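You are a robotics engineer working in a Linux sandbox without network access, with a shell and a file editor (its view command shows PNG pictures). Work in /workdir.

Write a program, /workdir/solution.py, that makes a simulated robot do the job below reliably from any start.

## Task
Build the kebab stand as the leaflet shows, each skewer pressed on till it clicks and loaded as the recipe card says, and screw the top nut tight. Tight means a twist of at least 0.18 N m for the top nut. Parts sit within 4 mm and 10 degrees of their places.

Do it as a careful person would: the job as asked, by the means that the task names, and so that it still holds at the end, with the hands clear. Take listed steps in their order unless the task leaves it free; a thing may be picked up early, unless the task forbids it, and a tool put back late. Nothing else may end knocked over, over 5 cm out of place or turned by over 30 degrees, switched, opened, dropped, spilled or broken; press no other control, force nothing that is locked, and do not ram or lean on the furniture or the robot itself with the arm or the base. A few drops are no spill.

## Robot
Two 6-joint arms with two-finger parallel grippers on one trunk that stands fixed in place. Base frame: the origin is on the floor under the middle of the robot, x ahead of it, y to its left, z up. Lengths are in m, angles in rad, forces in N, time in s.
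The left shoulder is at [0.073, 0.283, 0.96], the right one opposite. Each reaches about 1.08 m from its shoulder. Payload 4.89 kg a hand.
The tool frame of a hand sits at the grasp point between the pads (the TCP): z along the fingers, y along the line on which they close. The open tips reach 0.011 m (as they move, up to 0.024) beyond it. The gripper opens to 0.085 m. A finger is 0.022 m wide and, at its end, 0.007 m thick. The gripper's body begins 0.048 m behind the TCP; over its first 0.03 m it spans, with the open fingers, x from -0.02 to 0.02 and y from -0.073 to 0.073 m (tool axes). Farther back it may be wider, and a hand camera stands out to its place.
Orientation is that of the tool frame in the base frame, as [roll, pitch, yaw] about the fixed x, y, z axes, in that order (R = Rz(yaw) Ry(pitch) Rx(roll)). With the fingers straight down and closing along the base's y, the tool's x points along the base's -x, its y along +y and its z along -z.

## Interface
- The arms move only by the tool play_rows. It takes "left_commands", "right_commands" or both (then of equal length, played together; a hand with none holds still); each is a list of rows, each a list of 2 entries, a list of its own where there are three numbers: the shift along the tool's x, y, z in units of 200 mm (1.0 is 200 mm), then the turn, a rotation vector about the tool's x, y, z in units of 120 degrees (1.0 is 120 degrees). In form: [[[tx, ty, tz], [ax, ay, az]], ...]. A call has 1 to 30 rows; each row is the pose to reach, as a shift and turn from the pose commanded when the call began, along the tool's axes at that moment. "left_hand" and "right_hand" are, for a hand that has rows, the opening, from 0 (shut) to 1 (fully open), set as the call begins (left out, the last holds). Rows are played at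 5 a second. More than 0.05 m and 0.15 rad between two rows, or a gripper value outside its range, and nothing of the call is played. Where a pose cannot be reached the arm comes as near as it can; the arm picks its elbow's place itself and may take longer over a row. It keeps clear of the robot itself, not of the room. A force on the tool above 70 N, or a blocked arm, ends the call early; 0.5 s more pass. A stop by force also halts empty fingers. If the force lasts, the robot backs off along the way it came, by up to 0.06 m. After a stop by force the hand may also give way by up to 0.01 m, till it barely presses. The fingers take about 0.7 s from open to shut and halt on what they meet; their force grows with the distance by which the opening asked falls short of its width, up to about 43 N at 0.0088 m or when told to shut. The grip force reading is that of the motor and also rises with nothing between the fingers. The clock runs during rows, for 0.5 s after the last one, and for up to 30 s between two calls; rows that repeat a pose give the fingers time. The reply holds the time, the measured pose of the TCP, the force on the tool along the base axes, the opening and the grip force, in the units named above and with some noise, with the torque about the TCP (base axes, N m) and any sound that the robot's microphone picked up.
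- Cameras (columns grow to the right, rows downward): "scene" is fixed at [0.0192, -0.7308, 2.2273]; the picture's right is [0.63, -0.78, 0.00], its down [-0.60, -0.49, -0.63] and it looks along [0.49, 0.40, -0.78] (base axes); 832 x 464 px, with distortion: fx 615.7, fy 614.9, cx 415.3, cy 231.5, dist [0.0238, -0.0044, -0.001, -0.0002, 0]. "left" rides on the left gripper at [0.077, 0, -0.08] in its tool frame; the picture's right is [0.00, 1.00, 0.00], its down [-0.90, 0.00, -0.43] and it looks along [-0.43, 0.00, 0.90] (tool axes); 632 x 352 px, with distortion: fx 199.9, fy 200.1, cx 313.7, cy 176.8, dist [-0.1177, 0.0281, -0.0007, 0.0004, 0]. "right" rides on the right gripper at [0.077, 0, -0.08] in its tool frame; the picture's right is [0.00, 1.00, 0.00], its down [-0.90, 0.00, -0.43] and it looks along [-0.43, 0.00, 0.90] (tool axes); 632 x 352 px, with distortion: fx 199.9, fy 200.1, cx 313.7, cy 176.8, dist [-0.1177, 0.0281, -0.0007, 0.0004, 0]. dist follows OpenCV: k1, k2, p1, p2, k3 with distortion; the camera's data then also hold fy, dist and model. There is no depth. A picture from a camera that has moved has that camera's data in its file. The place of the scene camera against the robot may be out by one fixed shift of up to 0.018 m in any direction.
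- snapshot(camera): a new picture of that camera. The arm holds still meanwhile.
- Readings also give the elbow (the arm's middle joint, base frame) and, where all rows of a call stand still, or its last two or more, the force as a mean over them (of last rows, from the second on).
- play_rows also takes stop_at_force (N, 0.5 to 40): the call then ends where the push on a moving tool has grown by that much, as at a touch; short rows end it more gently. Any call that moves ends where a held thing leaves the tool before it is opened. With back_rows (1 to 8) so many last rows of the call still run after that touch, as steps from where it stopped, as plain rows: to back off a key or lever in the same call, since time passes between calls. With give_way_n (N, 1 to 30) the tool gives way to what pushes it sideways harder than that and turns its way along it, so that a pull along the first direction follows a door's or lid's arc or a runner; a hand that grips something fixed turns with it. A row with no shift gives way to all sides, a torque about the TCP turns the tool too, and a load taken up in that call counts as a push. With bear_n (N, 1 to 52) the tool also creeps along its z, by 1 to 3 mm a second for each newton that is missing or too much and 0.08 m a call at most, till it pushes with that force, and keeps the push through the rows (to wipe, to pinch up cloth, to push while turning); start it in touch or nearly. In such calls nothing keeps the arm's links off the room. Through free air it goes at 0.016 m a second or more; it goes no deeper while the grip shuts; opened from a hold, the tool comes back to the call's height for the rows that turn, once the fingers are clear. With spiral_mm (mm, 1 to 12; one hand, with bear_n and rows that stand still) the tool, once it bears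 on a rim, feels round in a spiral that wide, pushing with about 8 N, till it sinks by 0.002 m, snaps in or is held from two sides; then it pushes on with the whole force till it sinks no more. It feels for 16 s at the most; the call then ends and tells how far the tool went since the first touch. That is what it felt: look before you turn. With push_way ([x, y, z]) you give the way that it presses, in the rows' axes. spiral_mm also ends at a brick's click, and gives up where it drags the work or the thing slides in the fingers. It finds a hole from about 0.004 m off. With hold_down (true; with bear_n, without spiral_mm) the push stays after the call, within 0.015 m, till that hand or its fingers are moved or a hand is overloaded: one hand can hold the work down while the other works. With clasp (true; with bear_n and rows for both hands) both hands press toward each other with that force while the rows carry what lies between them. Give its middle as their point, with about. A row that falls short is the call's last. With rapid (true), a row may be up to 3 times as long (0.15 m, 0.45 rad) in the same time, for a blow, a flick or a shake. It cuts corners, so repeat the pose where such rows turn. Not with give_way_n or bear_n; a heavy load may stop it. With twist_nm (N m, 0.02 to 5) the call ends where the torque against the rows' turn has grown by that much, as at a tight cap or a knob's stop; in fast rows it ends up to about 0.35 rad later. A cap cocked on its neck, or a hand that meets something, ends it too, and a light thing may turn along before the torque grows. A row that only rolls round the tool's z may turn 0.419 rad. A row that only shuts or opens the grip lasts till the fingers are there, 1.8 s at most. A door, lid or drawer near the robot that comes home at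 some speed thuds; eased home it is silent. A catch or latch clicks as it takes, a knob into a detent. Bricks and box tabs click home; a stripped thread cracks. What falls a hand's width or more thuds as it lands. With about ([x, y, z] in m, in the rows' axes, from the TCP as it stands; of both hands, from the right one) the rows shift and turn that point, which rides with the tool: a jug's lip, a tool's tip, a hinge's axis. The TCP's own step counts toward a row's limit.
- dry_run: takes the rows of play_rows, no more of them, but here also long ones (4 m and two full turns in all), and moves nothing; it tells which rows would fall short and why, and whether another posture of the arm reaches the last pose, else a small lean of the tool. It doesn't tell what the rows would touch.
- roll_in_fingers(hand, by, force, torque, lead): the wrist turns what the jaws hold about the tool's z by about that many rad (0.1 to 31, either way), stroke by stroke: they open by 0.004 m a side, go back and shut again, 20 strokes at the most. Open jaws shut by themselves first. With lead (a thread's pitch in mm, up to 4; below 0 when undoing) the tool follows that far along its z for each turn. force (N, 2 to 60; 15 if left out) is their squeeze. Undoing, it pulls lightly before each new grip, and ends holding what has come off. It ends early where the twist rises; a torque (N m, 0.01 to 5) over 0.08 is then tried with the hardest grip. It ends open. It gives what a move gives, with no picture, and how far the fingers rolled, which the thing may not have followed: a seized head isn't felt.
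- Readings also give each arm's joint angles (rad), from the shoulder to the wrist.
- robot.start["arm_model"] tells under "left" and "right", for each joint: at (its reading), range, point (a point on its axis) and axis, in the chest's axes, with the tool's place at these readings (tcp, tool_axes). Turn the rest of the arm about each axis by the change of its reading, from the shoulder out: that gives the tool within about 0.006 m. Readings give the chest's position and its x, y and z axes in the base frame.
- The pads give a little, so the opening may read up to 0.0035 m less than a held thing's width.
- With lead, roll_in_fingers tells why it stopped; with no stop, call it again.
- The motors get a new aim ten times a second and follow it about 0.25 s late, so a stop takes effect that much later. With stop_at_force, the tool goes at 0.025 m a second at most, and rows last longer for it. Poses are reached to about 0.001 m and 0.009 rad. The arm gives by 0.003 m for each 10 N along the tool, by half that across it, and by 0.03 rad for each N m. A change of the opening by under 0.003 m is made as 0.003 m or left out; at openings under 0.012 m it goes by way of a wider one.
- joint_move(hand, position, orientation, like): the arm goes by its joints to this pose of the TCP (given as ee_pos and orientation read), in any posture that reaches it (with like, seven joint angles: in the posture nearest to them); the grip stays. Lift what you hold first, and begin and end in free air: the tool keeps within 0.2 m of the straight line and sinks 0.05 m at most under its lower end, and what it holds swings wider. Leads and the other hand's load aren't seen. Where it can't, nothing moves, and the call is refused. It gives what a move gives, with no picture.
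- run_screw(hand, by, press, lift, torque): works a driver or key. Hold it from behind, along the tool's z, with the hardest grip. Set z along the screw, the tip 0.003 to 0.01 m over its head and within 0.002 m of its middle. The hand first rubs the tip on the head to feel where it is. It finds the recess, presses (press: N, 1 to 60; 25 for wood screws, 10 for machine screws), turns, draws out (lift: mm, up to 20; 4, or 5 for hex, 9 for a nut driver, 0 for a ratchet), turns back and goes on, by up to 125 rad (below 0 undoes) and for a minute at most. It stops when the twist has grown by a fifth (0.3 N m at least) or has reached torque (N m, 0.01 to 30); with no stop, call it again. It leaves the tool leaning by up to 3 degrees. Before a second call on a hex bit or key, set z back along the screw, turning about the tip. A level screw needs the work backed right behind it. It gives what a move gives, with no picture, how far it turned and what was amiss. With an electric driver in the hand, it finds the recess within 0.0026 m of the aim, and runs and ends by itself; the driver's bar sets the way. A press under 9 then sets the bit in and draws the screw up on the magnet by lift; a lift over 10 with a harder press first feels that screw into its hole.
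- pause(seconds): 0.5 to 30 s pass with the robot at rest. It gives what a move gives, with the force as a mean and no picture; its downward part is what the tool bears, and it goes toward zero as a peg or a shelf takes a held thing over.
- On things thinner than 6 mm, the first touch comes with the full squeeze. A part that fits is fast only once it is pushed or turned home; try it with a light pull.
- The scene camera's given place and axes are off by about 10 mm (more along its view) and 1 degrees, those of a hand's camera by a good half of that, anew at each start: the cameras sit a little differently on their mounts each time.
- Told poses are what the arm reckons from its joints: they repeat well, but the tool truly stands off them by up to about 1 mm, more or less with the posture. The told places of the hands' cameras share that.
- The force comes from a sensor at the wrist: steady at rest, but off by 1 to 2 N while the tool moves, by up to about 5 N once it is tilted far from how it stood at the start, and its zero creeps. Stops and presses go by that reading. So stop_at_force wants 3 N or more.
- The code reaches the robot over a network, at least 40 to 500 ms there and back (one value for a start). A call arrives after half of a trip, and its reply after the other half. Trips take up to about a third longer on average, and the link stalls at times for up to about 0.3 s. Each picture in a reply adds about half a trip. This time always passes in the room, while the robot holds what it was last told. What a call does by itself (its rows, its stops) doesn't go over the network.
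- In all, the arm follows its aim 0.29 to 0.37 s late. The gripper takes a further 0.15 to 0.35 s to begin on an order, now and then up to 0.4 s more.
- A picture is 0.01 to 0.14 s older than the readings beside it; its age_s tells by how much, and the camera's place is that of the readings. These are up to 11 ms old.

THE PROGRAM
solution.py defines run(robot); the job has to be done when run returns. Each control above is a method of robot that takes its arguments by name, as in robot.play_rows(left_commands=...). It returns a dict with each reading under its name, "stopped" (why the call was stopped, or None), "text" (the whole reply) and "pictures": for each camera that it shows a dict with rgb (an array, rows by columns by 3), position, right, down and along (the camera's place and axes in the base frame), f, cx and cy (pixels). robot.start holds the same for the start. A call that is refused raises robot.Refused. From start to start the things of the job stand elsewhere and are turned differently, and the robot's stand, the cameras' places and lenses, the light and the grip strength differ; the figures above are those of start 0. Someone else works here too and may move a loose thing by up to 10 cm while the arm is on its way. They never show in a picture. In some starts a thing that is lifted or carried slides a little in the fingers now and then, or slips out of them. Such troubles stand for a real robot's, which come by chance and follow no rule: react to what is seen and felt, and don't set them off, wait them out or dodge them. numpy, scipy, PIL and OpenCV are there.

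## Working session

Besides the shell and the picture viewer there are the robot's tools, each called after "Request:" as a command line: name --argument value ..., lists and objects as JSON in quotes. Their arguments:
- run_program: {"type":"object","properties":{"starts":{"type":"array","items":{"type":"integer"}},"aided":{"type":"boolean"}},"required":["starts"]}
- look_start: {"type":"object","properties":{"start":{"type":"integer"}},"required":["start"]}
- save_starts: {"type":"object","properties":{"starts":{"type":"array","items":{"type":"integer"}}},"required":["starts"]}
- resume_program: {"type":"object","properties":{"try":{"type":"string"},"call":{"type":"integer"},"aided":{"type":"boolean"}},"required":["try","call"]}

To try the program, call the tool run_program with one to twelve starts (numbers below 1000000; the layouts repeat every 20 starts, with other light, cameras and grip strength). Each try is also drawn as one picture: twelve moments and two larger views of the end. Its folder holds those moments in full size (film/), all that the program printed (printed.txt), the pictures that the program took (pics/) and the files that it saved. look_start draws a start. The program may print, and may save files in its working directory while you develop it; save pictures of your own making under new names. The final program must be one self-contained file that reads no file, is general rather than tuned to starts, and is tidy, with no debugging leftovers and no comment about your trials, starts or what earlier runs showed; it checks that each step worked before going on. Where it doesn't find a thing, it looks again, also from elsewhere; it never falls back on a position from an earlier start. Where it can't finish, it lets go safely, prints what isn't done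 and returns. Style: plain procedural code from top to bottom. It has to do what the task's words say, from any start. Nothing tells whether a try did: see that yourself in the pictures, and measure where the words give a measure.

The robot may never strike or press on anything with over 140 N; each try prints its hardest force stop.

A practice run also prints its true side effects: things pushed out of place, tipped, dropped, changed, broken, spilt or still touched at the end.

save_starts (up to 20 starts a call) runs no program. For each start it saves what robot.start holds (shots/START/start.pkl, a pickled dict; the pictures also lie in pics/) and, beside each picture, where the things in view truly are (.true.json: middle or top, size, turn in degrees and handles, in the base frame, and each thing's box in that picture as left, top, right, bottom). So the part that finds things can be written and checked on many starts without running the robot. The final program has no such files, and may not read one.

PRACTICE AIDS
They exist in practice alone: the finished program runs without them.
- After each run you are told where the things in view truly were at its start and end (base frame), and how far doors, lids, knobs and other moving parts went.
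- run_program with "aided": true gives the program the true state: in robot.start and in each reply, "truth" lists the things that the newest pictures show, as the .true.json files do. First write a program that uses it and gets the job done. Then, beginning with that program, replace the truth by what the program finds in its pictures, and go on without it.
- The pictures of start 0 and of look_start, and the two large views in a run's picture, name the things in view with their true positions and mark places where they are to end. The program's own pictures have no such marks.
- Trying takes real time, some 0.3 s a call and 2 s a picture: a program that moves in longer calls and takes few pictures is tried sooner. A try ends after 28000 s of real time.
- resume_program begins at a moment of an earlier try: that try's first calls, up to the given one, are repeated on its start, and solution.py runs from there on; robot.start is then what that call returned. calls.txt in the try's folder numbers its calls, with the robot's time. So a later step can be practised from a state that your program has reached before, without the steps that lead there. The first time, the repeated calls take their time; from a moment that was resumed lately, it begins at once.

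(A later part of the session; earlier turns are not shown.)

```bash
cd /workdir; cat src/b_vision.py
```

```text
# ---------------------------------------------------------------- pictures

def make_view(hand, picture, tool, width):
    """A picture with its camera, balanced on the table's colour, and a mask of what the fingers leave free."""
    axes = Rotation.from_matrix(np.column_stack([picture["right"], picture["down"], picture["along"]]))
    view = SimpleNamespace(
        hand=hand, tool=tool, axes=axes.as_matrix(), position=np.array(picture["position"]),
        focal=np.array([picture["f"], picture["fy"]]), centre=np.array([picture["cx"], picture["cy"]]),
        dist=picture["dist"], rgb=picture["rgb"].astype(np.float32))
    mask = np.ones(view.rgb.shape[:2], np.uint8)
    mask[-40:] = 0
    pad = width / 2
    sections = [(0.013, pad - 0.001, pad + 0.010, finger_reach(width) + 0.002),     # half width, y from, y to, z
                (0.014, pad - 0.001, pad + 0.018, -0.015), (0.021, 0.0, pad + 0.036, -0.05)]
    for side, pair in itertools.product((1, -1), zip(sections, sections[1:])):
        corners = [(x, side * y, z) for half, inner, outer, z in pair for x in (-half, half) for y in (inner, outer)]
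        pixels = project(view, apply(tool, corners))
        cv2.fillConvexPoly(mask, cv2.convexHull(pixels.astype(np.int32)), 0)
    view.mask = cv2.erode(mask, np.ones((7, 7)), borderValue=0)

    pixels = project(view, ground_grid(0.01, TABLE))
    colours = sample(view.rgb, pixels)[sample(view.mask, pixels) > 0] + 1
    redness = np.log(colours[:, 0] / colours[:, 2])
    bluish = (redness > -0.8) & (redness < -0.05)
    if bluish.sum() < 10:
        raise Trouble(f"the {hand} camera does not see the table")
    table = np.median(colours[bluish & (redness < np.percentile(redness[bluish], 15) + 0.15)], 0)
    job.casts[hand].append(table / table[2])
    balanced = view.rgb * (TABLE_COLOUR / np.median(job.casts[hand], 0) / table[2]).astype(np.float32)
    view.rgb = np.where(view.rgb > 250, balanced.max(-1, keepdims=True), balanced)      # overexposure takes no tint
    return view


def camera(view, mount=None):
    """Place and axes of a view's camera, corrected for how it sits on its mount."""
    mount = job.mount[view.hand] if mount is None else mount
    return view.position + view.axes @ mount[:3], view.axes @ Rotation.from_rotvec(mount[3:]).as_matrix()


def project(view, points, mount=None):
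    position, axes = camera(view, mount)
    local = (np.asarray(points) - position) @ axes
    flat = local[..., :2] / np.maximum(local[..., 2:], 1e-6)
    flat /= np.maximum(np.linalg.norm(flat, axis=-1, keepdims=True) / 2.4, 1)
    x, y = flat[..., 0], flat[..., 1]
    k1, k2, p1, p2, k3 = view.dist
    r2 = x * x + y * y
    radial = 1 + r2 * (k1 + r2 * (k2 + r2 * k3))
    bent = np.stack([x * radial + 2 * p1 * x * y + p2 * (r2 + 2 * x * x),
                     y * radial + p1 * (r2 + 2 * y * y) + 2 * p2 * x * y], -1)
    return bent * view.focal + view.centre


def sample(image, pixels):
    grid = pixels.reshape(len(pixels), -1, 2).astype(np.float32)
    values = cv2.remap(image, grid, None, cv2.INTER_LINEAR)
    return values.reshape(pixels.shape[:-1] + image.shape[2:])


def ground_grid(step, height, area=WORK_AREA):
    xs, ys = np.arange(area[0], area[1], step), np.arange(area[2], area[3], step)
    return np.stack(np.broadcast_arrays(xs[:, None], ys[None, :], height), -1)


def in_hues(hsv, first, last, least_saturation):
    return ((hsv[..., 0] - first) % 360 < last - first) & (hsv[..., 1] > least_saturation)


def colour_classes(rgb):
    hsv = cv2.cvtColor(rgb, cv2.COLOR_RGB2HSV)
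    saturation, value = hsv[..., 1], hsv[..., 2]
    return {
        "table": in_hues(hsv, 200, 230, 0.27) & (value > 0.22) | in_hues(hsv, 185, 230, 0.14) & (value > 0.7),
        "corn": in_hues(hsv, 38, 61, 0.25) & (value > 0.3),
        "onion": in_hues(hsv, 265, 340, 0.08) & (value > 0.15),
        "courgette": in_hues(hsv, 59, 160, 0.16),
        "tomato": in_hues(hsv, -15, 14, 0.33) & (value > 0.36),
        "cup": in_hues(hsv, 0, 30, 0.5) & (value < 0.5),
        "rack": in_hues(hsv, 20, 38, 0.24) & (saturation < 0.56),
        "handle": in_hues(hsv, 170, 198, 0.52),
        "grey": (saturation < 0.27) & (value > 0.3),
        "dark": (value < 0.3) & (rgb[..., 2] > 0.9 * rgb[..., 0]),
    }


# ---------------------------------------------------------------- finding things roughly

CELL = 0.002


def colour_maps(views, height, area=WORK_AREA):
    """For each colour class, a map of the level at this height: the share of the views that show it there."""
    grid = ground_grid(CELL, height, area)
    maps, total = {}, np.zeros(grid.shape[:2])
    for view in views:
        pixels = project(view, grid)
        offset = camera(view)[0] - grid
        distance = np.linalg.norm(offset, axis=-1)
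        weight = sample(view.mask, pixels) * (offset[..., 2] / distance) ** 3
        total += weight
        for name, shown in colour_classes(sample(view.rgb, pixels)).items():
            maps[name] = maps.get(name, 0) + weight * shown
    maps = {name: (summed / np.maximum(total, 0.02)).astype(np.float32) for name, summed in maps.items()}
    return dict(maps, grid=grid, seen=total > 0.02)


def mean_under(image, stencil, reach):
    """The mean of a map under a stencil, given as a test on x and y, for each place of the stencil."""
    steps = np.arange(-round(reach / CELL), round(reach / CELL) + 1) * CELL
    kernel = stencil(steps[:, None], steps[None, :]).astype(np.float32)
    return cv2.filter2D(image, -1, kernel / kernel.sum(), borderType=cv2.BORDER_CONSTANT)


def ring_mean(image, inner, outer):
    return mean_under(image, lambda x, y: (np.hypot(x, y) >= inner) & (np.hypot(x, y) <= outer), outer)


def bar_mean(image, yaws, start, end, half_width):
    def bars(x, y):
        along = np.array([x * np.cos(yaw) + y * np.sin(yaw) for yaw in yaws])
        across = np.array([y * np.cos(yaw) - x * np.sin(yaw) for yaw in yaws])
        return ((along >= start) & (along <= end) & (abs(across) <= half_width)).any(0)

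    return mean_under(image, bars, end + half_width)


def likeness(kind, maps):
    """How much each place of the maps looks like a thing of this kind, and the thing's yaw there."""
    if kind == "stand":
        yaws = np.radians(np.arange(0, 360, 6))
        pan = ring_mean(1 - maps["table"], 0.06, 0.09) * (0.5 + ring_mean(maps["table"], 0.095, 0.11)) / 1.5
        scores = [pan * bar_mean(maps["handle"], [yaw], 0.112, 0.148, 0.01) for yaw in yaws]
    elif kind == "board":
        yaws = np.radians(np.arange(0, 180, 3))
        covered = sum(maps[name] for name in FOODS + ("grey",)).clip(0, 1) * maps["seen"]
        scores = [2.3 * bar_mean(covered, [yaw], -0.15, 0.15, 0.13)
                  - 1.3 * bar_mean(1 - maps["table"], [yaw], -0.175, 0.175, 0.155) for yaw in yaws]
    elif kind == "rack":
        yaws = np.radians(np.arange(0, 180, 4))
        scores = [bar_mean(maps["rack"], [yaw], -0.075, 0.075, 0.025) for yaw in yaws]
    elif kind == "holder":
        yaws = np.radians(np.arange(0, 120, 5))
        scores = [bar_mean(maps["grey"], yaw + PEG_ANGLES - PEG_ANGLES[0], 0, 0.058, 0.004)
                  - 1.5 * bar_mean(1 - maps["table"], yaw + PEG_ANGLES - PEG_ANGLES[0] + np.pi, 0.025, 0.06, 0.012)
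                  for yaw in yaws]
    else:
        yaws, radius = [0.0], SIZE[kind][0]
        colour = maps[{"nut": "dark", "skewer": "grey"}.get(kind, kind)]
        scores = [ring_mean(colour, {"corn": 0.016}.get(kind, 0.005), radius)
                  - 1.5 * ring_mean(colour, radius + 0.012, radius + 0.02)]
    return np.max(scores, 0), np.asarray(yaws)[np.argmax(scores, 0)]


def candidates(kind, maps, count, allowed=True):
    """The likeliest places of things of a kind, best first, as (score, x and y, yaw)."""
    score, yaw = likeness(kind, maps)
    score = np.nan_to_num(score) * allowed
    found = []
    for _ in range(count):
        cell = np.unravel_index(score.argmax(), score.shape)
        place = maps["grid"][cell][:2]
        found.append((score[cell], place, yaw[cell]))
        score[np.linalg.norm(maps["grid"][..., :2] - place, axis=-1) < 0.035] = 0
    return found


def food_candidates(maps, most, allowed):
    """Kinds and places of the pieces of food, so many of a kind at most; of two kinds in one place the likelier."""
    scored = [(score, kind, place) for kind in FOODS for score, place, _ in candidates(kind, maps, 6, allowed)]
    found = []
    for score, kind, place in sorted(scored, key=lambda candidate: -candidate[0]):
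        apart = all(np.linalg.norm(place - other) > 0.025 for _, other in found)
        if score > 0.33 and apart and sum(other == kind for other, _ in found) < most:
            found.append((kind, place))
    return found


def board_distance(points):
    """How far points lie outside the cutting board; below zero on it."""
    local = (points[..., :2] - job.board[:2, 3]) @ job.board[:2, :2]
    return (abs(local) - BOARD_HALF).max(-1)


def find_table(maps, things=()):
    """Note the table's front and side edges, and the line where the signs stand on it."""
    grid = maps["grid"]
    blue = ndimage.binary_opening(maps["table"] > 0.5, np.ones((5, 3))) | (board_distance(grid) < 0.005)
    labels = ndimage.label(blue)[0]
    blue = labels == 1 + np.bincount(labels.ravel())[1:].argmax()
    columns = np.flatnonzero(blue.sum(0) > 0.12 / CELL)
    job.table = (np.median(grid[blue.argmax(0)[columns], 0, 0]), grid[0, columns[0], 1], grid[0, columns[-1], 1])
    free = (maps["table"] > 0.35) | (board_distance(grid) < 0.01) | (table_margin(grid) < 0.01)
    for thing in things:
        free |= np.linalg.norm(grid[..., :2] - thing.pose[:2, 3], axis=-1) < SIZE[thing.kind][0] + 0.004
    labels = ndimage.label(ndimage.binary_opening(~free, np.ones((15, 15))))[0]
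    signs = np.isin(labels, labels[-1]) & (labels > 0)
    signs[-1] = True
    job.signs = grid[signs.argmax(0), np.arange(grid.shape[1])]


def table_margin(points):
    """How far points lie within the table's front and side edges."""
    front, right, left = job.table
    return np.minimum(points[..., 0] - front, np.minimum(points[..., 1] - right, left - points[..., 1]))


def sign_margin(points):
    """How far points lie in front of the signs."""
    return np.interp(points[..., 1], job.signs[:, 1], job.signs[:, 0]) - points[..., 0]


def on_table(points):
    return (table_margin(points) > -0.005) & (sign_margin(points) > 0)


# ---------------------------------------------------------------- calibrating a hand's camera

def find_hole(view, guess, reach):
    """Where the view shows the dark hole of a piece of food, on the level of this guess at it; or None."""
    step, edge = 0.0005, 24
    grid = ground_grid(step, guess[2], np.repeat(guess[:2], 2) + (reach + edge * step) * np.array([-1, 1, -1, 1]))
    pixels = project(view, grid)
    offset = camera(view)[0] - guess
    if offset[2] < 0.62 * np.linalg.norm(offset):
        return None
    light = sample(view.rgb, pixels).max(-1) + 0.01
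    middle = ndimage.gaussian_filter(light, 5)
    darkness = 1 - middle / ndimage.gaussian_filter(light, 9)
    around = np.min([np.roll(middle, shift, (0, 1)) for shift in np.round(18 * heading(np.arange(8) * np.pi / 4))
                     [:, :2].astype(int)], 0)
    likely = (darkness == ndimage.maximum_filter(darkness, 5)) * (around - middle)
    likely *= ndimage.minimum_filter(sample(view.mask, pixels), 2 * edge - 8)
    likely = np.pad(likely[edge:-edge, edge:-edge], edge)
    row, column = np.unravel_index(likely.argmax(), likely.shape)
    if likely.max() < 0.04:
        return None
    shift = [peak_offset(*darkness[row - 1:row + 2, column]), peak_offset(*darkness[row, column - 1:column + 2]), 0]
    return grid[row, column] + step * np.array(shift)


def peak_offset(before, peak, after):
    return np.clip(0.5 * (after - before) / np.maximum(2 * peak - before - after, 1e-9), -0.5, 0.5)


def hole_errors(views, tops, reach):
    """A function that tells by how many pixels the holes near these points miss given places, for a mount."""
    sights = []
    for view in views:
        holes = {index: find_hole(view, top, reach) for index, top in enumerate(tops)}
        seen = [index for index, hole in holes.items() if hole is not None]
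        if seen:
            sights.append((view, seen, project(view, [holes[index] for index in seen])))

    def errors(points, mount=None):
        misses = [(project(view, points[seen], mount) - pixels).ravel() for view, seen, pixels in sights]
        return np.concatenate([np.zeros(0)] + misses)

    return errors


def calibrate(hand, views):
    """Find how the camera sits on its mount, from the holes in the food as seen from many sides."""
    maps = colour_maps(views, 0.76)
    foods = [(*place, SIZE[kind][1] - HOLE_SHADE) for kind, place in food_candidates(maps, 3, maps["grid"][..., 0] < 1.05)]
    heights = np.reshape(foods, (-1, 3))[:, 2]
    tops = np.reshape(foods, (-1, 3)) + (TABLE + BOARD) / 2 * UP
    unknowns = np.concatenate([job.mount[hand], tops.ravel()])
    for reach, level_weight in ((0.022, 0), (0.01, 0), (0.004, 600)):
        misses = hole_errors(views, unknowns[6:].reshape(-1, 3), reach)
        if len(misses(tops)) < 40:
            raise Trouble(f"the {hand} camera sees too little of the food to be calibrated")

        def errors(values):
            points = values[6:].reshape(-1, 3)
            bases = points[:, 2] - heights
            return np.concatenate([misses(points, values[:6]), 5 * values[:6], 5 * (points - tops).ravel(),
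                                   level_weight * (bases - nearest_level(bases))])

        unknowns = least_squares(errors, unknowns, loss="cauchy", f_scale=60 * reach, x_scale=0.001, max_nfev=40).x
        job.mount[hand] = unknowns[:6]
    if np.median(abs(misses(unknowns[6:].reshape(-1, 3)))) > 0.3:
        raise Trouble(f"the pictures of the {hand} camera do not agree with each other")


def food_pose(kind, place, views):
    """The pose of a piece of food near this place, from its hole. It lies flat, or leans on the board's edge."""
    radius, height = SIZE[kind]
    guess = np.array([*place, (BOARD if board_distance(place) < 0 else TABLE) + height - HOLE_SHADE])
    top = guess
    for reach in (0.012, 0.004):
        misses = hole_errors(views, [top], reach)
        top = least_squares(lambda point: np.append(misses(point[None]), 30 * (point - guess)), top,
                            loss="cauchy", f_scale=60 * reach, x_scale=0.001).x
    base = top[2] + HOLE_SHADE - height
    if base < TABLE + 0.002 or board_distance(top) > radius + 0.015:
        return frame([*top[:2], TABLE])
    if board_distance(top) < (0.006 if base > BOARD - 0.0007 else -0.004):
        return frame([*top[:2], BOARD])
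    outward = [board_distance(top + 0.002 * step) - board_distance(top - 0.002 * step) for step in np.eye(3)[:2]]
    pose = frame(top, np.arctan2(outward[1], outward[0]))
    pose[:3, :3] = pose[:3, :3] @ Rotation.from_rotvec([0, USUAL_LEAN, 0]).as_matrix()
    return pose @ frame([0, 0, HOLE_SHADE - height])


def nearest_level(height):
    return np.where(height > (TABLE + BOARD) / 2, BOARD, TABLE)


# ---------------------------------------------------------------- measuring things by their edges

DARKER = (-0.4, -0.4, -0.2)
GREY_ON_BLUE = (1.4, 0.0, -0.83)
INSIDE = {  # weights of red, green and blue that make a thing stand out from what lies round it
    "corn": (0.5, 0.5, -1.0), "onion": (1.2, -1.4, 0.2), "courgette": (-0.2, 1.3, -1.1),
    "tomato": (1.0, -0.5, -0.5), "cup": (1.0, -0.3, -0.7), "handle": (-1.3, 1.0, 0.0),
    "nut": (0.2, -0.2, -0.8), "foot": (-0.62, 0.0, 1.0),
}
WALL = {  # radius of a round thing's outline, and the heights of its lower and upper edge
    "corn": (0.023, 0.0025, 0.0254), "onion": (0.0215, 0.0034, 0.0167), "courgette": (0.020, 0.001, 0.0187),
    "tomato": (0.0185, 0.003, 0.0198), "cup": (0.027, 0.0055, 0.0207),
}


def circle(radius, height, weights, count, depth=0.0, centre=(0, 0, 0)):
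    """Edge points: place, outward normal, depth of the wall below, and two sets of colour weights."""
    normals = heading(np.arange(count) * 2 * np.pi / count)
    return edge_rows(np.add(centre, radius * normals + height * UP), normals, depth, weights)


def straight(start, end, weights, count, depth=0.0):
    """Edge points along a line that has the thing on its left."""
    normal = np.cross(np.subtract(end, start), UP)
    return edge_rows(np.linspace(start, end, count), normal / np.linalg.norm(normal), depth, weights)


def edge_rows(points, normals, depth, weights):
    rows = np.zeros((len(points), 13))
    rows[:, :3], rows[:, 3:6], rows[:, 6], rows[:, 7:] = points, normals, depth, np.resize(weights, 6)
    return rows


def turned_copies(rows, count):
    copies = []
    for step in range(count):
        turn = frame(0, step * 2 * np.pi / count)
        copies.append(np.column_stack([apply(turn, rows[:, :3]), apply(turn, rows[:, 3:6]), rows[:, 6:]]))
    return np.concatenate(copies)


def outline(kind):
    """The edges by which a thing of this kind is measured."""
    radius, height = SIZE[kind]
    if kind in WALL:
        rim, low, high = WALL[kind]
        parts = [circle(rim, high, INSIDE[kind], 32, depth=high - low), circle(0.0033, height - HOLE_SHADE, DARKER, 36)]
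    elif kind == "skewer":
        parts = [circle(radius, FOOT_HEIGHT, (GREY_ON_BLUE, INSIDE["foot"]), 40)]
    elif kind == "nut":
        flat = straight((0.0153, -0.006, height), (0.0153, 0.006, height), INSIDE["nut"], 7, depth=0.012)
        parts = [turned_copies(flat, 6)]
    elif kind == "holder":
        arm = [circle(0.0091, 0.004, GREY_ON_BLUE, 16, centre=(PEG_RADIUS, 0, 0))[np.r_[0:6, 11:16]],
               straight((0.018, -0.005, 0.004), (0.041, -0.005, 0.004), GREY_ON_BLUE, 8),
               straight((0.041, 0.005, 0.004), (0.018, 0.005, 0.004), GREY_ON_BLUE, 8)]
        parts = [turned_copies(np.concatenate(arm), 3), circle(radius, height, GREY_ON_BLUE, 24),
                 circle(0.003, height, DARKER, 16)]
    elif kind == "board":
        corners = [(x * BOARD_HALF[0], y * BOARD_HALF[1], height) for x, y in ((1, 1), (-1, 1), (-1, -1), (1, -1))]
        parts = [straight(corners[side - 1], corners[side], GREY_ON_BLUE, 30, depth=height) for side in range(4)]
    else:
        near, far, half, top = 0.109, 0.144, 0.0125, 0.0226
        parts = [circle(radius, 0.0191, GREY_ON_BLUE, 120)[4:-3],
                 straight((near, -half, top), (far, -half, top), INSIDE["handle"], 16, depth=0.0096),
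                 straight((far, half, top), (near, half, top), INSIDE["handle"], 16, depth=0.0096)]
    return np.concatenate(parts)


def visible_edges(rows, pose, view, blockers):
    """Those edge points that the view shows: their rows, places, and normals in the picture."""
    points, normals = apply(pose, rows[:, :3]), rows[:, 3:6] @ pose[:3, :3].T
    eye = camera(view)[0]
    facing = np.sum((eye - points) * normals, 1) > 0
    points -= (facing * rows[:, 6])[:, None] * pose[:3, 2]
    pixels = project(view, points)
    tangents = project(view, points + 1e-4 * np.cross(pose[:3, 2], normals)) - pixels
    across = tangents[:, ::-1] * [1, -1] / np.maximum(np.linalg.norm(tangents, axis=1, keepdims=True), 1e-12)
    across *= np.sign(np.sum((project(view, points + 1e-4 * normals) - pixels) * across, 1))[:, None]
    distance = np.linalg.norm(points - eye, axis=1)
    along = (points - eye) / distance[:, None] @ (blockers[:, :3] - eye).T
    miss = np.sum((blockers[:, :3] - eye) ** 2, 1) - along ** 2
    hidden = ((miss < (blockers[:, 3] + 0.002) ** 2) & (along > 0) & (along < distance[:, None] - 0.01)).any(1)
    shown = (sample(view.mask, pixels) > 0) & ~hidden
    return rows[shown], points[shown], across[shown]


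def edge_strength(rows, view, pixels, across):
    """How sharply the colour turns into the thing's at these pixels, given as [edge point, trial, 2]."""
    step = 0.75 * across[:, None]
    change = sample(view.rgb, pixels - step) - sample(view.rgb, pixels + step)
    return np.einsum("ntc,nkc->ntk", change, rows[:, 7:].reshape(-1, 2, 3)).max(-1)


def search_pose(rows, pose, views, blockers, shifts, yaws=(0.0,)):
    """The best of the poses that differ from the given one by one of the shifts and one of the yaws."""
    best = (-np.inf, pose)
    for yaw in yaws:
        trial, score = pose @ frame(0, yaw), np.zeros(len(shifts))
        for view in views:
            shown, points, across = visible_edges(rows, trial, view, blockers)
            if len(shown):
                strength = edge_strength(shown, view, project(view, points[:, None] + shifts), across)
                score += np.tanh(strength / 0.06).sum(0)
        if score.max() > best[0]:
            best = (score.max(), frame(shifts[score.argmax()]) @ trial)
    return best[1]


def fit_pose(rows, pose, views, blockers, freedoms):
    """Slide and turn a thing till its edges lie on those in the views.

    Each freedom is a shift and a turn about the thing's origin, in the base's axes. Returns the pose, the
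    share of the visible edge that was found, and how many edge points that is.
    """
    freedoms, offsets, pose = np.array(freedoms, float), np.linspace(-3, 3, 13), pose.copy()
    for tolerance in (2.0, 1.5, 1.0, 0.7, 0.6, 0.6):
        misses, slopes, weights = [np.zeros(0)], [np.zeros((0, len(freedoms)))], [np.zeros(0)]
        for view in views:
            shown, points, across = visible_edges(rows, pose, view, blockers)
            if not len(shown):
                continue
            pixels = project(view, points)
            strength = edge_strength(shown, view, pixels[:, None] + offsets[:, None] * across[:, None], across)
            peak = 1 + (strength * np.exp(-(offsets / (2.5 * tolerance)) ** 2 / 2))[:, 1:-1].argmax(1)
            around = [strength[np.arange(len(peak)), peak + step] for step in (-1, 0, 1)]
            misses.append(offsets[peak] + 0.5 * peak_offset(*around))
            weights.append(np.clip(around[1] / 0.03 - 0.3, 0, 1))
            motion = freedoms[:, :3] + np.cross(freedoms[:, 3:], (points - pose[:3, 3])[:, None])
            moved = project(view, points[:, None] + 1e-5 * motion) - pixels[:, None]
            slopes.append(np.einsum("nfc,nc->nf", moved, across) / 1e-5)
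        misses, slopes, weights = map(np.concatenate, (misses, slopes, weights))
        robust = weights / (1 + (misses / tolerance) ** 2) ** 2
        damping = np.diag(np.where(freedoms[:, :3].any(1), 1e5, 10))
        step = np.linalg.solve(slopes.T * robust @ slopes + damping, slopes.T @ (robust * misses)) @ freedoms
        pose[:3, :3] = Rotation.from_rotvec(step[3:]).as_matrix() @ pose[:3, :3]
        pose[:3, 3] += step[:3]
    found = np.sum(weights * (abs(misses) < 1.2))
    return pose, found / max(len(misses), 1), found


def measure(kind, pose, views, reach, yaws=(0.0,), blockers=NO_BALLS):
    """The pose of a thing that stands near this one and at its height, and the share of its edge that was found."""
    rows = outline(kind)
    shifts = ground_grid(max(reach / 12, 0.0007), 0.0, reach * np.array([-1, 1.01, -1, 1.01])).reshape(-1, 3)
    pose = search_pose(rows, pose, views, blockers, shifts, yaws)
    freedoms = np.eye(6)[[0, 1, 5] if len(yaws) > 1 else [0, 1]]
    pose, share, found = fit_pose(rows, pose, views, blockers, freedoms)
    return pose, min(share, 3 * found / len(rows))


def shows(view, kind, pose, blockers):
    """Whether the view shows a thing of this kind at this pose."""
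    if kind not in FOODS:
        return measure(kind, pose, [view], 0.002, blockers=blockers)[1] > 0.5
    radius, height = SIZE[kind]
    top = visible_edges(circle(0.75 * radius, height, DARKER, 36), pose, view, blockers)[1]
    return len(top) > 8 and colour_classes(sample(view.rgb, project(view, top)[None]))[kind].mean() > 0.35


# ---------------------------------------------------------------- the recipe card

CARD_COLOURS = {"corn": (35, 85, 0.25), "onion": (265, 335, 0.15), "courgette": (90, 170, 0.16), "tomato": (-20, 20, 0.3)}


def read_recipe(view):
    """The foods for the LEFT, BACK and RIGHT skewer, from the bottom up, by the colours of the card's fields."""
    columns, rows = np.array([0.109, 0.0, -0.109]), np.array([0.038, 0.074, 0.110, 0.147])
    inside = [(y, z) for y in (-0.041, -0.02, 0.02, 0.041) for z in (-0.011, 0.011)]
    between = [(-0.054, 0.0), (0.054, 0.0)]
    spots = np.array([[[(column + y, row + z) for y, z in inside + between] for row in rows] for column in columns])
    hsv = cv2.cvtColor(view.rgb, cv2.COLOR_RGB2HSV)
    colours = np.stack([in_hues(hsv, *CARD_COLOURS[kind]) & (view.mask > 0) for kind in FOODS], -1).astype(np.float32)
    feet = (job.signs[::2, None] * [1, 1, 0] + [(shift, 0, TABLE) for shift in np.arange(-0.02, 0.021, 0.005)])
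    feet = feet[abs(feet[..., 1] - view.position[1]) < 0.3]
    best = (-np.inf, None)
    for yaw in np.radians(np.arange(-30, 31, 3)):
        on_card = spots @ [heading(yaw + np.pi / 2), 0.5 * heading(yaw) + 0.866 * UP]
        shown = sample(colours, project(view, feet[:, None, None, None] + on_card))
        shares = shown[..., :len(inside), :].mean(-2)
        score = (shares.max(-1) - 0.5 * shown[..., len(inside):, :].mean(-2).sum(-1)).mean((1, 2))
        if score.max() > best[0]:
            best = (score.max(), shares[score.argmax()])
    ranked = np.sort(best[1], -1)
    if (ranked[..., -1] - ranked[..., -2]).min() < 0.3:
        raise Trouble("the recipe card cannot be read")
    return [[FOODS[index] for index in column] for column in best[1].argmax(-1)]
```

```bash
cd /workdir; cat src/c_plan.py src/d_move.py
```

```text
# ---------------------------------------------------------------- room for the arm

GRIP = {  # height of the grip on the thing, its depth beyond the TCP, the thing's width there, opening to hold with
    "skewer": (0.112, 0.0, 0.005, 0.0), "holder": (0.015, 0.015, 0.024, 0.0),
    "cup": (0.010, 0.015, 0.054, 0.048), "nut": (0.017, 0.015, 0.033, 0.0),
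    "corn": (0.010, 0.015, 0.048, 0.043), "onion": (0.011, 0.015, 0.045, 0.040),
    "courgette": (0.011, 0.015, 0.041, 0.036), "tomato": (0.011, 0.015, 0.040, 0.034),
}
PLAY = 0.014                                # how much wider than a thing the fingers open for it
HOVER = 0.055                               # how far over a grip the hand stops to look
PARKED = {hand: np.array([0.5, 0.5 * side, 1.05, 0.0, 0.0]) for hand, side in SIDE.items()}


def row_of_balls(start, end, radius):
    count = 2 + int(np.linalg.norm(np.subtract(end, start)) / max(radius, 0.005))
    return np.insert(np.linspace(start, end, count), 3, radius, 1)


def ring_of_balls(ring, height, radius):
    count = 2 + int(2 * np.pi * ring / max(1.3 * radius, 0.007))
    return np.insert(ring * heading(np.arange(count) * 2 * np.pi / count) + height * UP, 3, radius, 1)


def balls_of(kind, pose):
    """Balls that make up a thing at this pose."""
    radius, height = SIZE[kind]
    if kind == "stand":
        parts = [ring_of_balls(0.089, 0.016, 0.005), row_of_balls((0.1, 0, 0.012), (0.14, 0, 0.012), 0.014),
                 row_of_balls((0, 0, 0), (0, 0, height - 0.003), 0.003), [(0, 0, COLLAR_TOP - TABLE - 0.004, 0.009)]]
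    elif kind == "rack":
        parts = [row_of_balls((-0.068, y, 0.007), (0.068, y, 0.007), 0.009) for y in (-0.018, 0.018)]
    elif kind == "skewer":
        parts = [row_of_balls((0, 0, 0.02), (0, 0, height - 0.003), 0.003), [(0, 0, 0.011, radius)]]
    elif kind == "holder":
        parts = [row_of_balls((0, 0, 0.002), 0.057 * heading(step * 2 * np.pi / 3), 0.004) for step in range(3)]
        parts.append([(0, 0, 0.009, radius)])
    else:
        parts = [ring_of_balls(radius - 0.006, level, 0.006) for level in (0.006, height - 0.006)]
        parts.append([(0, 0, height / 2, height / 2)])
    balls = np.concatenate(parts)
    return np.column_stack([apply(pose, balls[:, :3]), balls[:, 3]])


def sign_balls():
    """Balls along the faces of the signs, which lean back and may overhang to the side."""
    parts = []
    for height in np.arange(0.005, SIGN_HEIGHT, 0.02):
        foot = ndimage.minimum_filter1d(job.signs[:, 0], 1 + 2 * int(0.2 * height / CELL))
        face = np.broadcast_arrays(foot + SIGN_LEAN * height + 0.016, job.signs[:, 1], TABLE + height - 0.007, 0.016)
        parts.append(np.column_stack(face)[::9])
    return np.concatenate(parts)


def obstacles(without=None):
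    things = [thing for thing in job.things if thing is not without and thing is not job.held]
    return np.concatenate([sign_balls()] + [balls_of(thing.kind, thing.pose) for thing in things])


def arm_layout(hand, poses):
    """For each hand pose, how much reach the arm has to spare, and points along its wrist and forearm."""
    tools = tool_frames(poses)
    along, shoulder = tools[:, :3, 2], job.shoulder[hand]
    wrist = tools[:, :3, 3] - 0.242 * along
    distance = np.linalg.norm((wrist - shoulder)[:, :2], axis=1)
    azimuth = np.arctan2(*(wrist - shoulder)[:, 1::-1].T) + SIDE[hand] * np.arcsin(np.minimum(0.134 / distance, 1))
    across = heading(azimuth + np.pi / 2)
    link = np.cross(along, across)
    link /= np.linalg.norm(link, axis=1, keepdims=True)
    knuckle = wrist - 0.1 * link
    forearm_end = knuckle + SIDE[hand] * 0.134 * across
    span = np.linalg.norm(forearm_end - shoulder, axis=1, keepdims=True)
    back = (shoulder - forearm_end) / span
    bend = np.arccos(np.clip((span ** 2 + 0.392 ** 2 - 0.425 ** 2) / (2 * 0.392 * span), -1, 1))
    forearm = np.cos(bend) * back + np.sin(bend) * np.cross(across, back)
    roll = np.arctan2(np.sum(link * tools[:, :3, 1], 1), -np.sum(link * tools[:, :3, 0], 1))
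    roll = poses[:, 3] - azimuth + wrap(-roll - poses[:, 3] + azimuth)
    spare = [0.808 - span[:, 0], span[:, 0] - 0.25, 0.1 * (2.95 - abs(roll)), SIDE[hand] * poses[:, 1] + 0.33]
    points = [wrist + 0.06 * along, wrist + 0.03 * along, (knuckle + forearm_end) / 2]
    points += [wrist - length * link for length in (0, 0.04, 0.08, 0.115)]
    points += [forearm_end + length * forearm for length in (0, 0.05, 0.1, 0.15, 0.2, 0.25)]
    return np.min(spare, 0), np.stack(points, 1)


def clearance(hand, poses, width, balls, load=NO_BALLS, overreach=0.0):
    """For each hand pose, the room round the hand, the arm and the load (in the tool's frame); -1 if out of reach."""
    spare, arm = arm_layout(hand, poses)
    reached, room = spare > -overreach, np.full(len(poses), -1.0)
    if not reached.any():
        return room
    tools, arm = tool_frames(poses[reached]), arm[reached]
    low, high = gripper_boxes(width)
    corners = np.where(np.array(list(itertools.product((0, 1), repeat=3)))[:, None], low, high).reshape(-1, 3)
    corners = np.concatenate([corners, corners * [1, -1, 1], load[:, :3] - load[:, 3:] * [0, 0, 0.5]])
    outer = np.einsum("pij,cj->pci", tools[:, :3, :3], corners) + tools[:, None, :3, 3]
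    floor = np.where(board_distance(outer) < 0.003, BOARD, TABLE)
    tall = balls[balls[:, 2] > arm[..., 2].min() - 0.12]
    to_arm = (cdist(arm.reshape(-1, 3), tall[:, :3]) - tall[:, 3]).reshape(len(arm), -1).min(1, initial=1)
    gaps = [4 * (outer[..., 2] - floor).min(1), (np.minimum(to_arm, arm[..., 2].min(1) - BOARD) - 0.048) / 2]
    near = balls[cdist(tools[:, :3, 3] - 0.05 * tools[:, :3, 2], balls[:, :3]).min(0) < 0.16 + load[:, 2].max(initial=0)]
    local = np.einsum("pbi,pij->pbj", near[:, :3] - tools[:, None, :3, 3], tools[:, :3, :3]).astype(np.float32)
    for ball in load:
        gaps.append((np.linalg.norm(local - ball[:3], axis=-1) - near[:, 3]).min(1, initial=1) - ball[3])
    local[..., 1] = abs(local[..., 1])
    for box in zip(low, high):
        gaps.append((np.linalg.norm(local - local.clip(*box), axis=-1) - near[:, 3]).min(1, initial=1))
    room[reached] = np.min(gaps, 0)
    return room


def between(start, end, step=0.009):
    """Evenly spaced hand poses from one to the other."""
    return np.linspace(start, end, 2 + int(way_length(start, end) / step))


def way_length(start, end):
    change = np.subtract(end, start)
    return np.hypot(np.linalg.norm(change[..., :3], axis=-1), 0.15 * np.linalg.norm(change[..., 3:], axis=-1))


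def plan_way(hand, start, goal, width, load):
    """The corners of a short way with room to spare from one hand pose to another."""
    balls, nodes = obstacles(), [start, goal]
    for end, other in ((start, goal), (goal, start)):
        inward = np.arctan2(*(job.shoulder[hand] - end[:3])[1::-1])
        shifts = [np.zeros(3)] + [back * heading(inward + turn) for back in (0.04, 0.1, 0.2) for turn in (-0.8, 0, 0.8)]
        for rise, shift, source in itertools.product((0.0, 0.03, 0.07, 0.12, 0.19), shifts, (end, other)):
            nodes.append([*(end[:3] + rise * UP + shift), *source[3:]])
    nodes = np.array(nodes)
    overreach = max(0.002 - arm_layout(hand, nodes[:1])[0][0], 0.004)
    room = clearance(hand, nodes, width, balls, load, overreach)

    def wanted(poses, margin):
        near_ends = [room[end] - 0.002 + 5 * margin * way_length(poses, nodes[end]) for end in (0, 1)]
        return np.minimum(np.minimum(near_ends[0], np.maximum(near_ends[1], 0.0)), margin).clip(min(room[0] - 0.002, 0))

    def clear(poses, margin):
        return np.all(clearance(hand, poses, width, balls, load, overreach) >= wanted(poses, margin))

    def over_table(poses):
        return not len(load) or table_margin(poses).min() > min(0.05, table_margin(nodes[:2]).min() - 0.005)

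    for margin in (0.025, 0.012, 0.004):
        open_nodes = set(np.flatnonzero((room > wanted(nodes, margin)) & (nodes[:, 2] < 1.15))) | {0, 1}
        queue = [(0.0, 0.0, [0])]
        for _ in range(20000):
            if not queue:
                break
            _, length, route = heapq.heappop(queue)
            if route[-1] not in open_nodes:
                continue
            poses = between(nodes[route[-2:][0]], nodes[route[-1]])
            if not over_table(poses) or not clear(poses, margin):
                continue
            if route[-1] == 1:
                return nodes[route[1:]]
            open_nodes.remove(route[-1])
            for index in open_nodes:
                total = length + way_length(nodes[route[-1]], nodes[index]) + 0.05
                heapq.heappush(queue, (total + 2 * way_length(nodes[index], goal), total, route + [index]))
    raise Trouble(f"the {hand} hand has no clear way to where it has to go")


# ---------------------------------------------------------------- choosing how to take a thing

TILTS = np.radians([0, -5, 5, -10, -15, 10, -20, -25, 15, -32, -39, -46])
YAWS = np.radians(np.arange(-210, 211, 10))
STROKE = np.pi / 3                          # the nut is turned by whole flats


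def grip_poses(kind, places, yaws, tilt):
    """Hand poses that hold a thing which stands at these places, as [place, yaw, 5]."""
    height, depth = GRIP[kind][:2]
    poses = np.zeros((len(places), len(yaws), 5))
    poses[..., 3], poses[..., 4] = yaws, tilt
    poses[..., :3] = np.array(places)[:, None] + (height + 0.008 * abs(np.sin(tilt)) * (depth > 0)) * UP
    poses[..., :3] -= depth * tool_frames(poses)[..., :3, 2]
    return poses


def way_down_costs(hand, kind, poses, balls):
    """The cost of coming down through grip poses as far as each of them; infinite where there is no room."""
    room = np.minimum(*[clearance(hand, poses.reshape(-1, 5), GRIP[kind][2] + play, balls) for play in (0, PLAY)])
    room = np.minimum.accumulate(room.reshape(poses.shape[:2]))
    return np.where(room > 0.002, 2 * np.clip(1 - room / 0.014, 0, 1) ** 2 + 0.05 * abs(poses[..., 3]), np.inf)


def pick_options(hand, thing, tilt, balls):
    """The grips on a thing, one for each yaw, and their costs."""
    place, yaws = apply(thing.pose, [0, 0, SIZE[thing.kind][1] / 2]), YAWS
    leaning = lean_of(thing.pose) > 0.1
    place[2] = BOARD - 0.002 if leaning else thing.pose[2, 3]
    if thing.kind == "nut":
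        yaws = wrap(yaw_of(thing.pose) + STROKE / 2, STROKE) + STROKE * np.arange(-3, 4)
    poses = grip_poses(thing.kind, place + np.outer([HOVER, HOVER / 2, 0], UP), yaws, tilt)
    costs = way_down_costs(hand, thing.kind, poses, balls)[-1]
    costs += 2 * leaning * np.sin(yaws - yaw_of(thing.pose)) ** 2
    costs += 0.5 * (thing.kind == "holder") * (1 - np.cos(3 * (yaws + np.pi - yaw_of(thing.pose))))
    return poses[-1], costs


def place_options(hand, kind, goal, yaws, tilt, balls):
    """For each yaw, the best height at which to let go of a thing at its goal, and the cost."""
    heights = np.linspace(goal.hover, goal.release[0], 2 + int((goal.hover - goal.release[0]) / 0.011))
    places = [(*goal.place, height) for height in heights]
    costs = way_down_costs(hand, kind, grip_poses(kind, places, yaws, tilt), balls)
    costs += np.where(heights > goal.release[1] + 1e-6, np.inf, 20 * (heights - heights[-1]))[:, None]
    if kind == "nut":
        costs += way_down_costs(hand, kind, grip_poses(kind, places, yaws - STROKE, tilt), balls)
    if goal.on_stand:
        eyes = np.append(goal.place, TABLE) - 0.077 * heading(yaws)
        costs += 3 * np.linalg.norm(eyes - job.stand.pose[:3, 3], axis=1)
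        costs += 0.25 * (1 + np.cos(yaws - yaw_of(job.stand.pose)))
    return heights[costs.argmin(0)], costs.min(0)


def plan_carry(thing, goal, hands=SIDE):
    """The cheapest way to take a thing and bring it to a goal with one hand, or None."""
    balls, best = obstacles(thing), SimpleNamespace(cost=np.inf)
    for tilt, hand in itertools.product(TILTS, hands):
        cost = max(4 * tilt, -2 * tilt) + 0.1 * (hand != job.hand) - 0.5 * SIDE[hand] * (thing.pose[1, 3] + goal.place[1])
        if cost > best.cost:
            continue
        grips, pick_costs = pick_options(hand, thing, tilt, balls)
        if np.isinf(pick_costs).all():
            continue
        yaws = YAWS
        if thing.kind == "holder" and goal.on_stand:
            yaws = YAWS + wrap(goal.yaw - yaw_of(thing.pose), YAWS[1] - YAWS[0])
        releases, place_costs = place_options(hand, thing.kind, goal, yaws, tilt, balls)
        turns = yaws - grips[:, 3, None]
        costs = cost + pick_costs[:, None] + place_costs + 0.1 * abs(turns)
        if thing.kind == "holder" and goal.on_stand:
            costs[abs(wrap(turns - goal.yaw + yaw_of(thing.pose), 2 * np.pi / 3)) > 0.01] = np.inf
        pick, place = np.unravel_index(costs.argmin(), costs.shape)
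        if costs.min() < best.cost:
            best = SimpleNamespace(cost=costs.min(), hand=hand, grip=grips[pick], yaw=yaws[place], tilt=tilt,
                                   release=releases[place], goal=goal)
    return best if best.cost < np.inf else None


def stack(peg):
    """What is on a peg, or with None on the post, from the bottom up."""
    things = [thing for thing in job.things if thing.placed and thing.peg == peg and thing is not job.stand]
    return sorted(things, key=lambda thing: thing.pose[2, 3])


def stand_goal(kind, peg=None):
    """Where a thing goes on the stand, and its heights: over its rod, at the rod's end, when let go, and seated."""
    place, yaw = job.stand.pose[:2, 3], yaw_of(job.stand.pose) + PEG_ANGLES[0]
    if peg is not None:
        place = apply(job.stand.pose, PEG_RADIUS * heading(PEG_ANGLES[peg]))[:2]
    if kind == "skewer":
        entry, seat = PEG_TOP, PEG_SEAT
    elif kind in FOODS:
        entry = PEG_SEAT + SIZE["skewer"][1]
        seat = PEG_SEAT + FOOT_HEIGHT + sum(SIZE[thing.kind][1] for thing in stack(peg)[1:])
    else:
        entry = POST_TOP
        seat = COLLAR_TOP + sum(SIZE[part][1] for part in POST_PARTS[:POST_PARTS.index(kind)])
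    release = np.maximum(seat + 0.008, (0.81, entry - 0.035)) if kind in FOODS else (seat, seat)
    return SimpleNamespace(place=place, yaw=yaw, hover=entry + (0.05 if kind == "skewer" else 0.015), entry=entry,
                           release=release, seat=seat, on_stand=True, peg=peg)


def free_spots(thing):
    """Goals on the flat table or board with room all round them, those near the stand and the robot first."""
    spots = ground_grid(0.02, 0.76).reshape(-1, 3)
    balls, radius = obstacles(thing), 0.06 if thing.kind == "holder" else SIZE[thing.kind][0]
    room = (cdist(spots, balls[:, :3]) - balls[:, 3]).min(1) - radius
    edge = board_distance(spots)
    free = (room > 0.02) & (table_margin(spots) > radius + 0.025) & (sign_margin(spots) > 0.08)
    free &= (edge > radius + 0.01) | (edge < -radius - 0.005)
    free &= np.linalg.norm(spots[:, :2] - job.stand.pose[:2, 3], axis=1) > 0.12
    cost = np.linalg.norm(spots - [0.7, 0.05, 0.76], axis=1) + 0.5 * np.linalg.norm(spots - thing.pose[:3, 3], axis=1)
    goals = []
    for index in np.argsort(cost - 4 * np.minimum(room, 0.05)):
        if free[index] and all(np.linalg.norm(spots[index, :2] - goal.place) > 0.05 for goal in goals):
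            level = BOARD if edge[index] < 0 else TABLE
            goals.append(SimpleNamespace(place=spots[index, :2], hover=level + 0.04, release=(level, level),
                                         seat=level, on_stand=False))
    return goals


def plan_step(pieces, goal):
    """Which of these things to take and how: straight to the goal, or to a spot from where that is easier."""
    options = [(plan_carry(thing, goal), thing) for thing in pieces if lean_of(thing.pose) < 0.1]
    options = [(plan.cost, plan, thing) for plan, thing in options if plan]
    if not any(cost < 2.4 for cost, _, _ in options) and pieces[0].kind != "skewer":
        for thing in pieces:
            pose = thing.pose
            for spot in free_spots(thing)[:10]:
                plan = plan_carry(thing, spot)
                thing.pose = frame([*spot.place, spot.seat], yaw_of(pose))
                onward = plan and plan_carry(thing, goal)
                thing.pose = pose
                if onward:
                    options.append((plan.cost + onward.cost + 0.5, plan, thing))
                    break
    if not options:
        raise Trouble(f"no hand can bring the {pieces[0].kind} to its place")
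    return min(options, key=lambda option: option[0])[1:]


# ---------------------------------------------------------------- moving

def note(reply):
    """Keep the newest readings."""
    for hand, side in SIDE.items():
        tool = frame(reply[f"{hand}_ee_pos"])
        tool[:3, :3] = Rotation.from_euler("xyz", reply[f"{hand}_orientation"]).as_matrix()
        joints = reply[f"{hand}_joint angles"]
        rolled = side * (joints[6] - joints[0])
        yaw = rolled + wrap(np.arctan2(-tool[0, 1], tool[1, 1]) - rolled)
        job.tool[hand], job.width[hand] = tool, reply[f"{hand}_gripper_width"]
        job.pose[hand] = np.array([*tool[:3, 3], yaw, np.arctan2(-tool[2, 0], -tool[2, 2])])
    job.reply, job.clicked = reply, job.clicked or "snap" in str(reply.get("heard"))


def send(hand, tools, **options):
    """Send the tool through these frames. Tells why the call ended early, if it did."""
    steps = np.linalg.inv(job.tool[hand]) @ tools
    turns = Rotation.from_matrix(steps[:, :3, :3]).as_rotvec() / np.radians(120)
    rows = np.stack([steps[:, :3, 3] / 0.2, turns], 1).round(6).tolist()
    try:
        note(job.robot.play_rows(**{f"{hand}_commands": rows}, **options))
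    except job.robot.Refused as refusal:
        raise Trouble(f"the robot refused a move: {refusal}")
    return job.reply["stopped"]


def wait(hand, rows=3):
    send(hand, np.array([job.tool[hand]] * rows))


def grips(hand, kind):
    """Whether the fingers feel a thing of this kind between them."""
    width, force = GRIP[kind][2], job.reply[f"{hand}_gripper_force"]
    return max(width - 0.006, 0.002) < job.width[hand] < width + 0.004 and force > 1.5


def play(hand, tools, **options):
    """Send the tool through these frames. Tells whether a touch or a twist has ended the call early."""
    stopped = send(hand, tools, **options)
    if stopped and "left the tool" in stopped:
        wait(hand, 6)
        stopped = None
        if job.held and grips(hand, job.held.kind):
            raise Trouble(f"the {job.held.kind} has shifted in the {hand} hand")
    if job.held and not grips(hand, job.held.kind):
        kind, job.held = job.held.kind, None
        raise Trouble(f"the {kind} slipped out of the {hand} hand")
    if stopped and not options.keys() & {"stop_at_force", "twist_nm", "bear_n"}:
        raise Trouble(f"the {hand} arm was stopped: {stopped}")
    return bool(stopped)


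def eased(count):
    """The shares of a way that rows have covered if they start and end softly, and one row at rest."""
    share = np.append(np.arange(1, count + 1) / count, 1.0)
    return share ** 2 * (3 - 2 * share)


def move(hand, goal):
    """Go straight to a hand pose."""
    change = goal - job.pose[hand]
    count = 2 + int(max(np.linalg.norm(change[:3]) / 0.03, np.linalg.norm(change[3:]) / 0.09))
    legs = 1 + count // 27
    for end in np.linspace(job.pose[hand], goal, legs + 1)[1:]:
        start = job.pose[hand]
        play(hand, tool_frames(start + np.outer(eased(1 + count // legs), end - start)))
    if way_length(job.pose[hand], goal) > 0.012:
        raise Trouble(f"the {hand} hand did not get where it was sent")


def shift(hand, offset):
    """Move the hand by this much without turning it. An arm that was pressing on something needs a second go."""
    goal = job.tool[hand][:3, 3] + offset
    for _ in range(3):
        shares = eased(1 + int(np.linalg.norm(offset) / 0.015))
        play(hand, np.array([frame(share * offset) for share in shares]) @ job.tool[hand])
        offset = goal - job.tool[hand][:3, 3]
        if np.linalg.norm(offset) < 0.003:
            return
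    raise Trouble(f"the {hand} hand did not get where it was sent")


def rise_to(hand, height):
    """Go straight up to this height, or as far as the arm reaches."""
    rises = np.arange(0, height - job.pose[hand][2] + 0.002, 0.002)
    spare = arm_layout(hand, job.pose[hand] + np.outer(rises, [0, 0, 1, 0, 0]))[0]
    if np.any(spare > -0.006):
        shift(hand, rises[spare > -0.006][-1] * UP)


def lower(hand, depth, step, force=4):
    """Lower the hand by this much, in rows of this length. Tells whether it touched something on the way."""
    depths = np.linspace(0, depth, min(2 + int(abs(depth) / step), 30))[1:]
    return play(hand, np.array([frame(-down * UP) for down in depths]) @ job.tool[hand], stop_at_force=force)


def set_opening(hand, width):
    play(hand, job.tool[hand][None], **{f"{hand}_hand": min(width / 0.085, 1.0)})


def downward(hand):
    """The way straight down, in the tool's axes."""
    return (-job.tool[hand][2, :3]).tolist()


def travel(hand, goal):
    """Take a clear way to a hand pose; the other hand goes out of the way first."""
    if hand != job.hand:
        travel(job.hand, PARKED[job.hand])
        job.hand = hand
    load = balls_of(job.held.kind, job.grasp) if job.held else NO_BALLS
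    for corner in plan_way(hand, job.pose[hand], goal, job.width[hand], load):
        move(hand, corner)


def look(hand):
    return make_view(hand, job.robot.snapshot(camera=hand)["pictures"][hand], job.tool[hand], job.width[hand])
```

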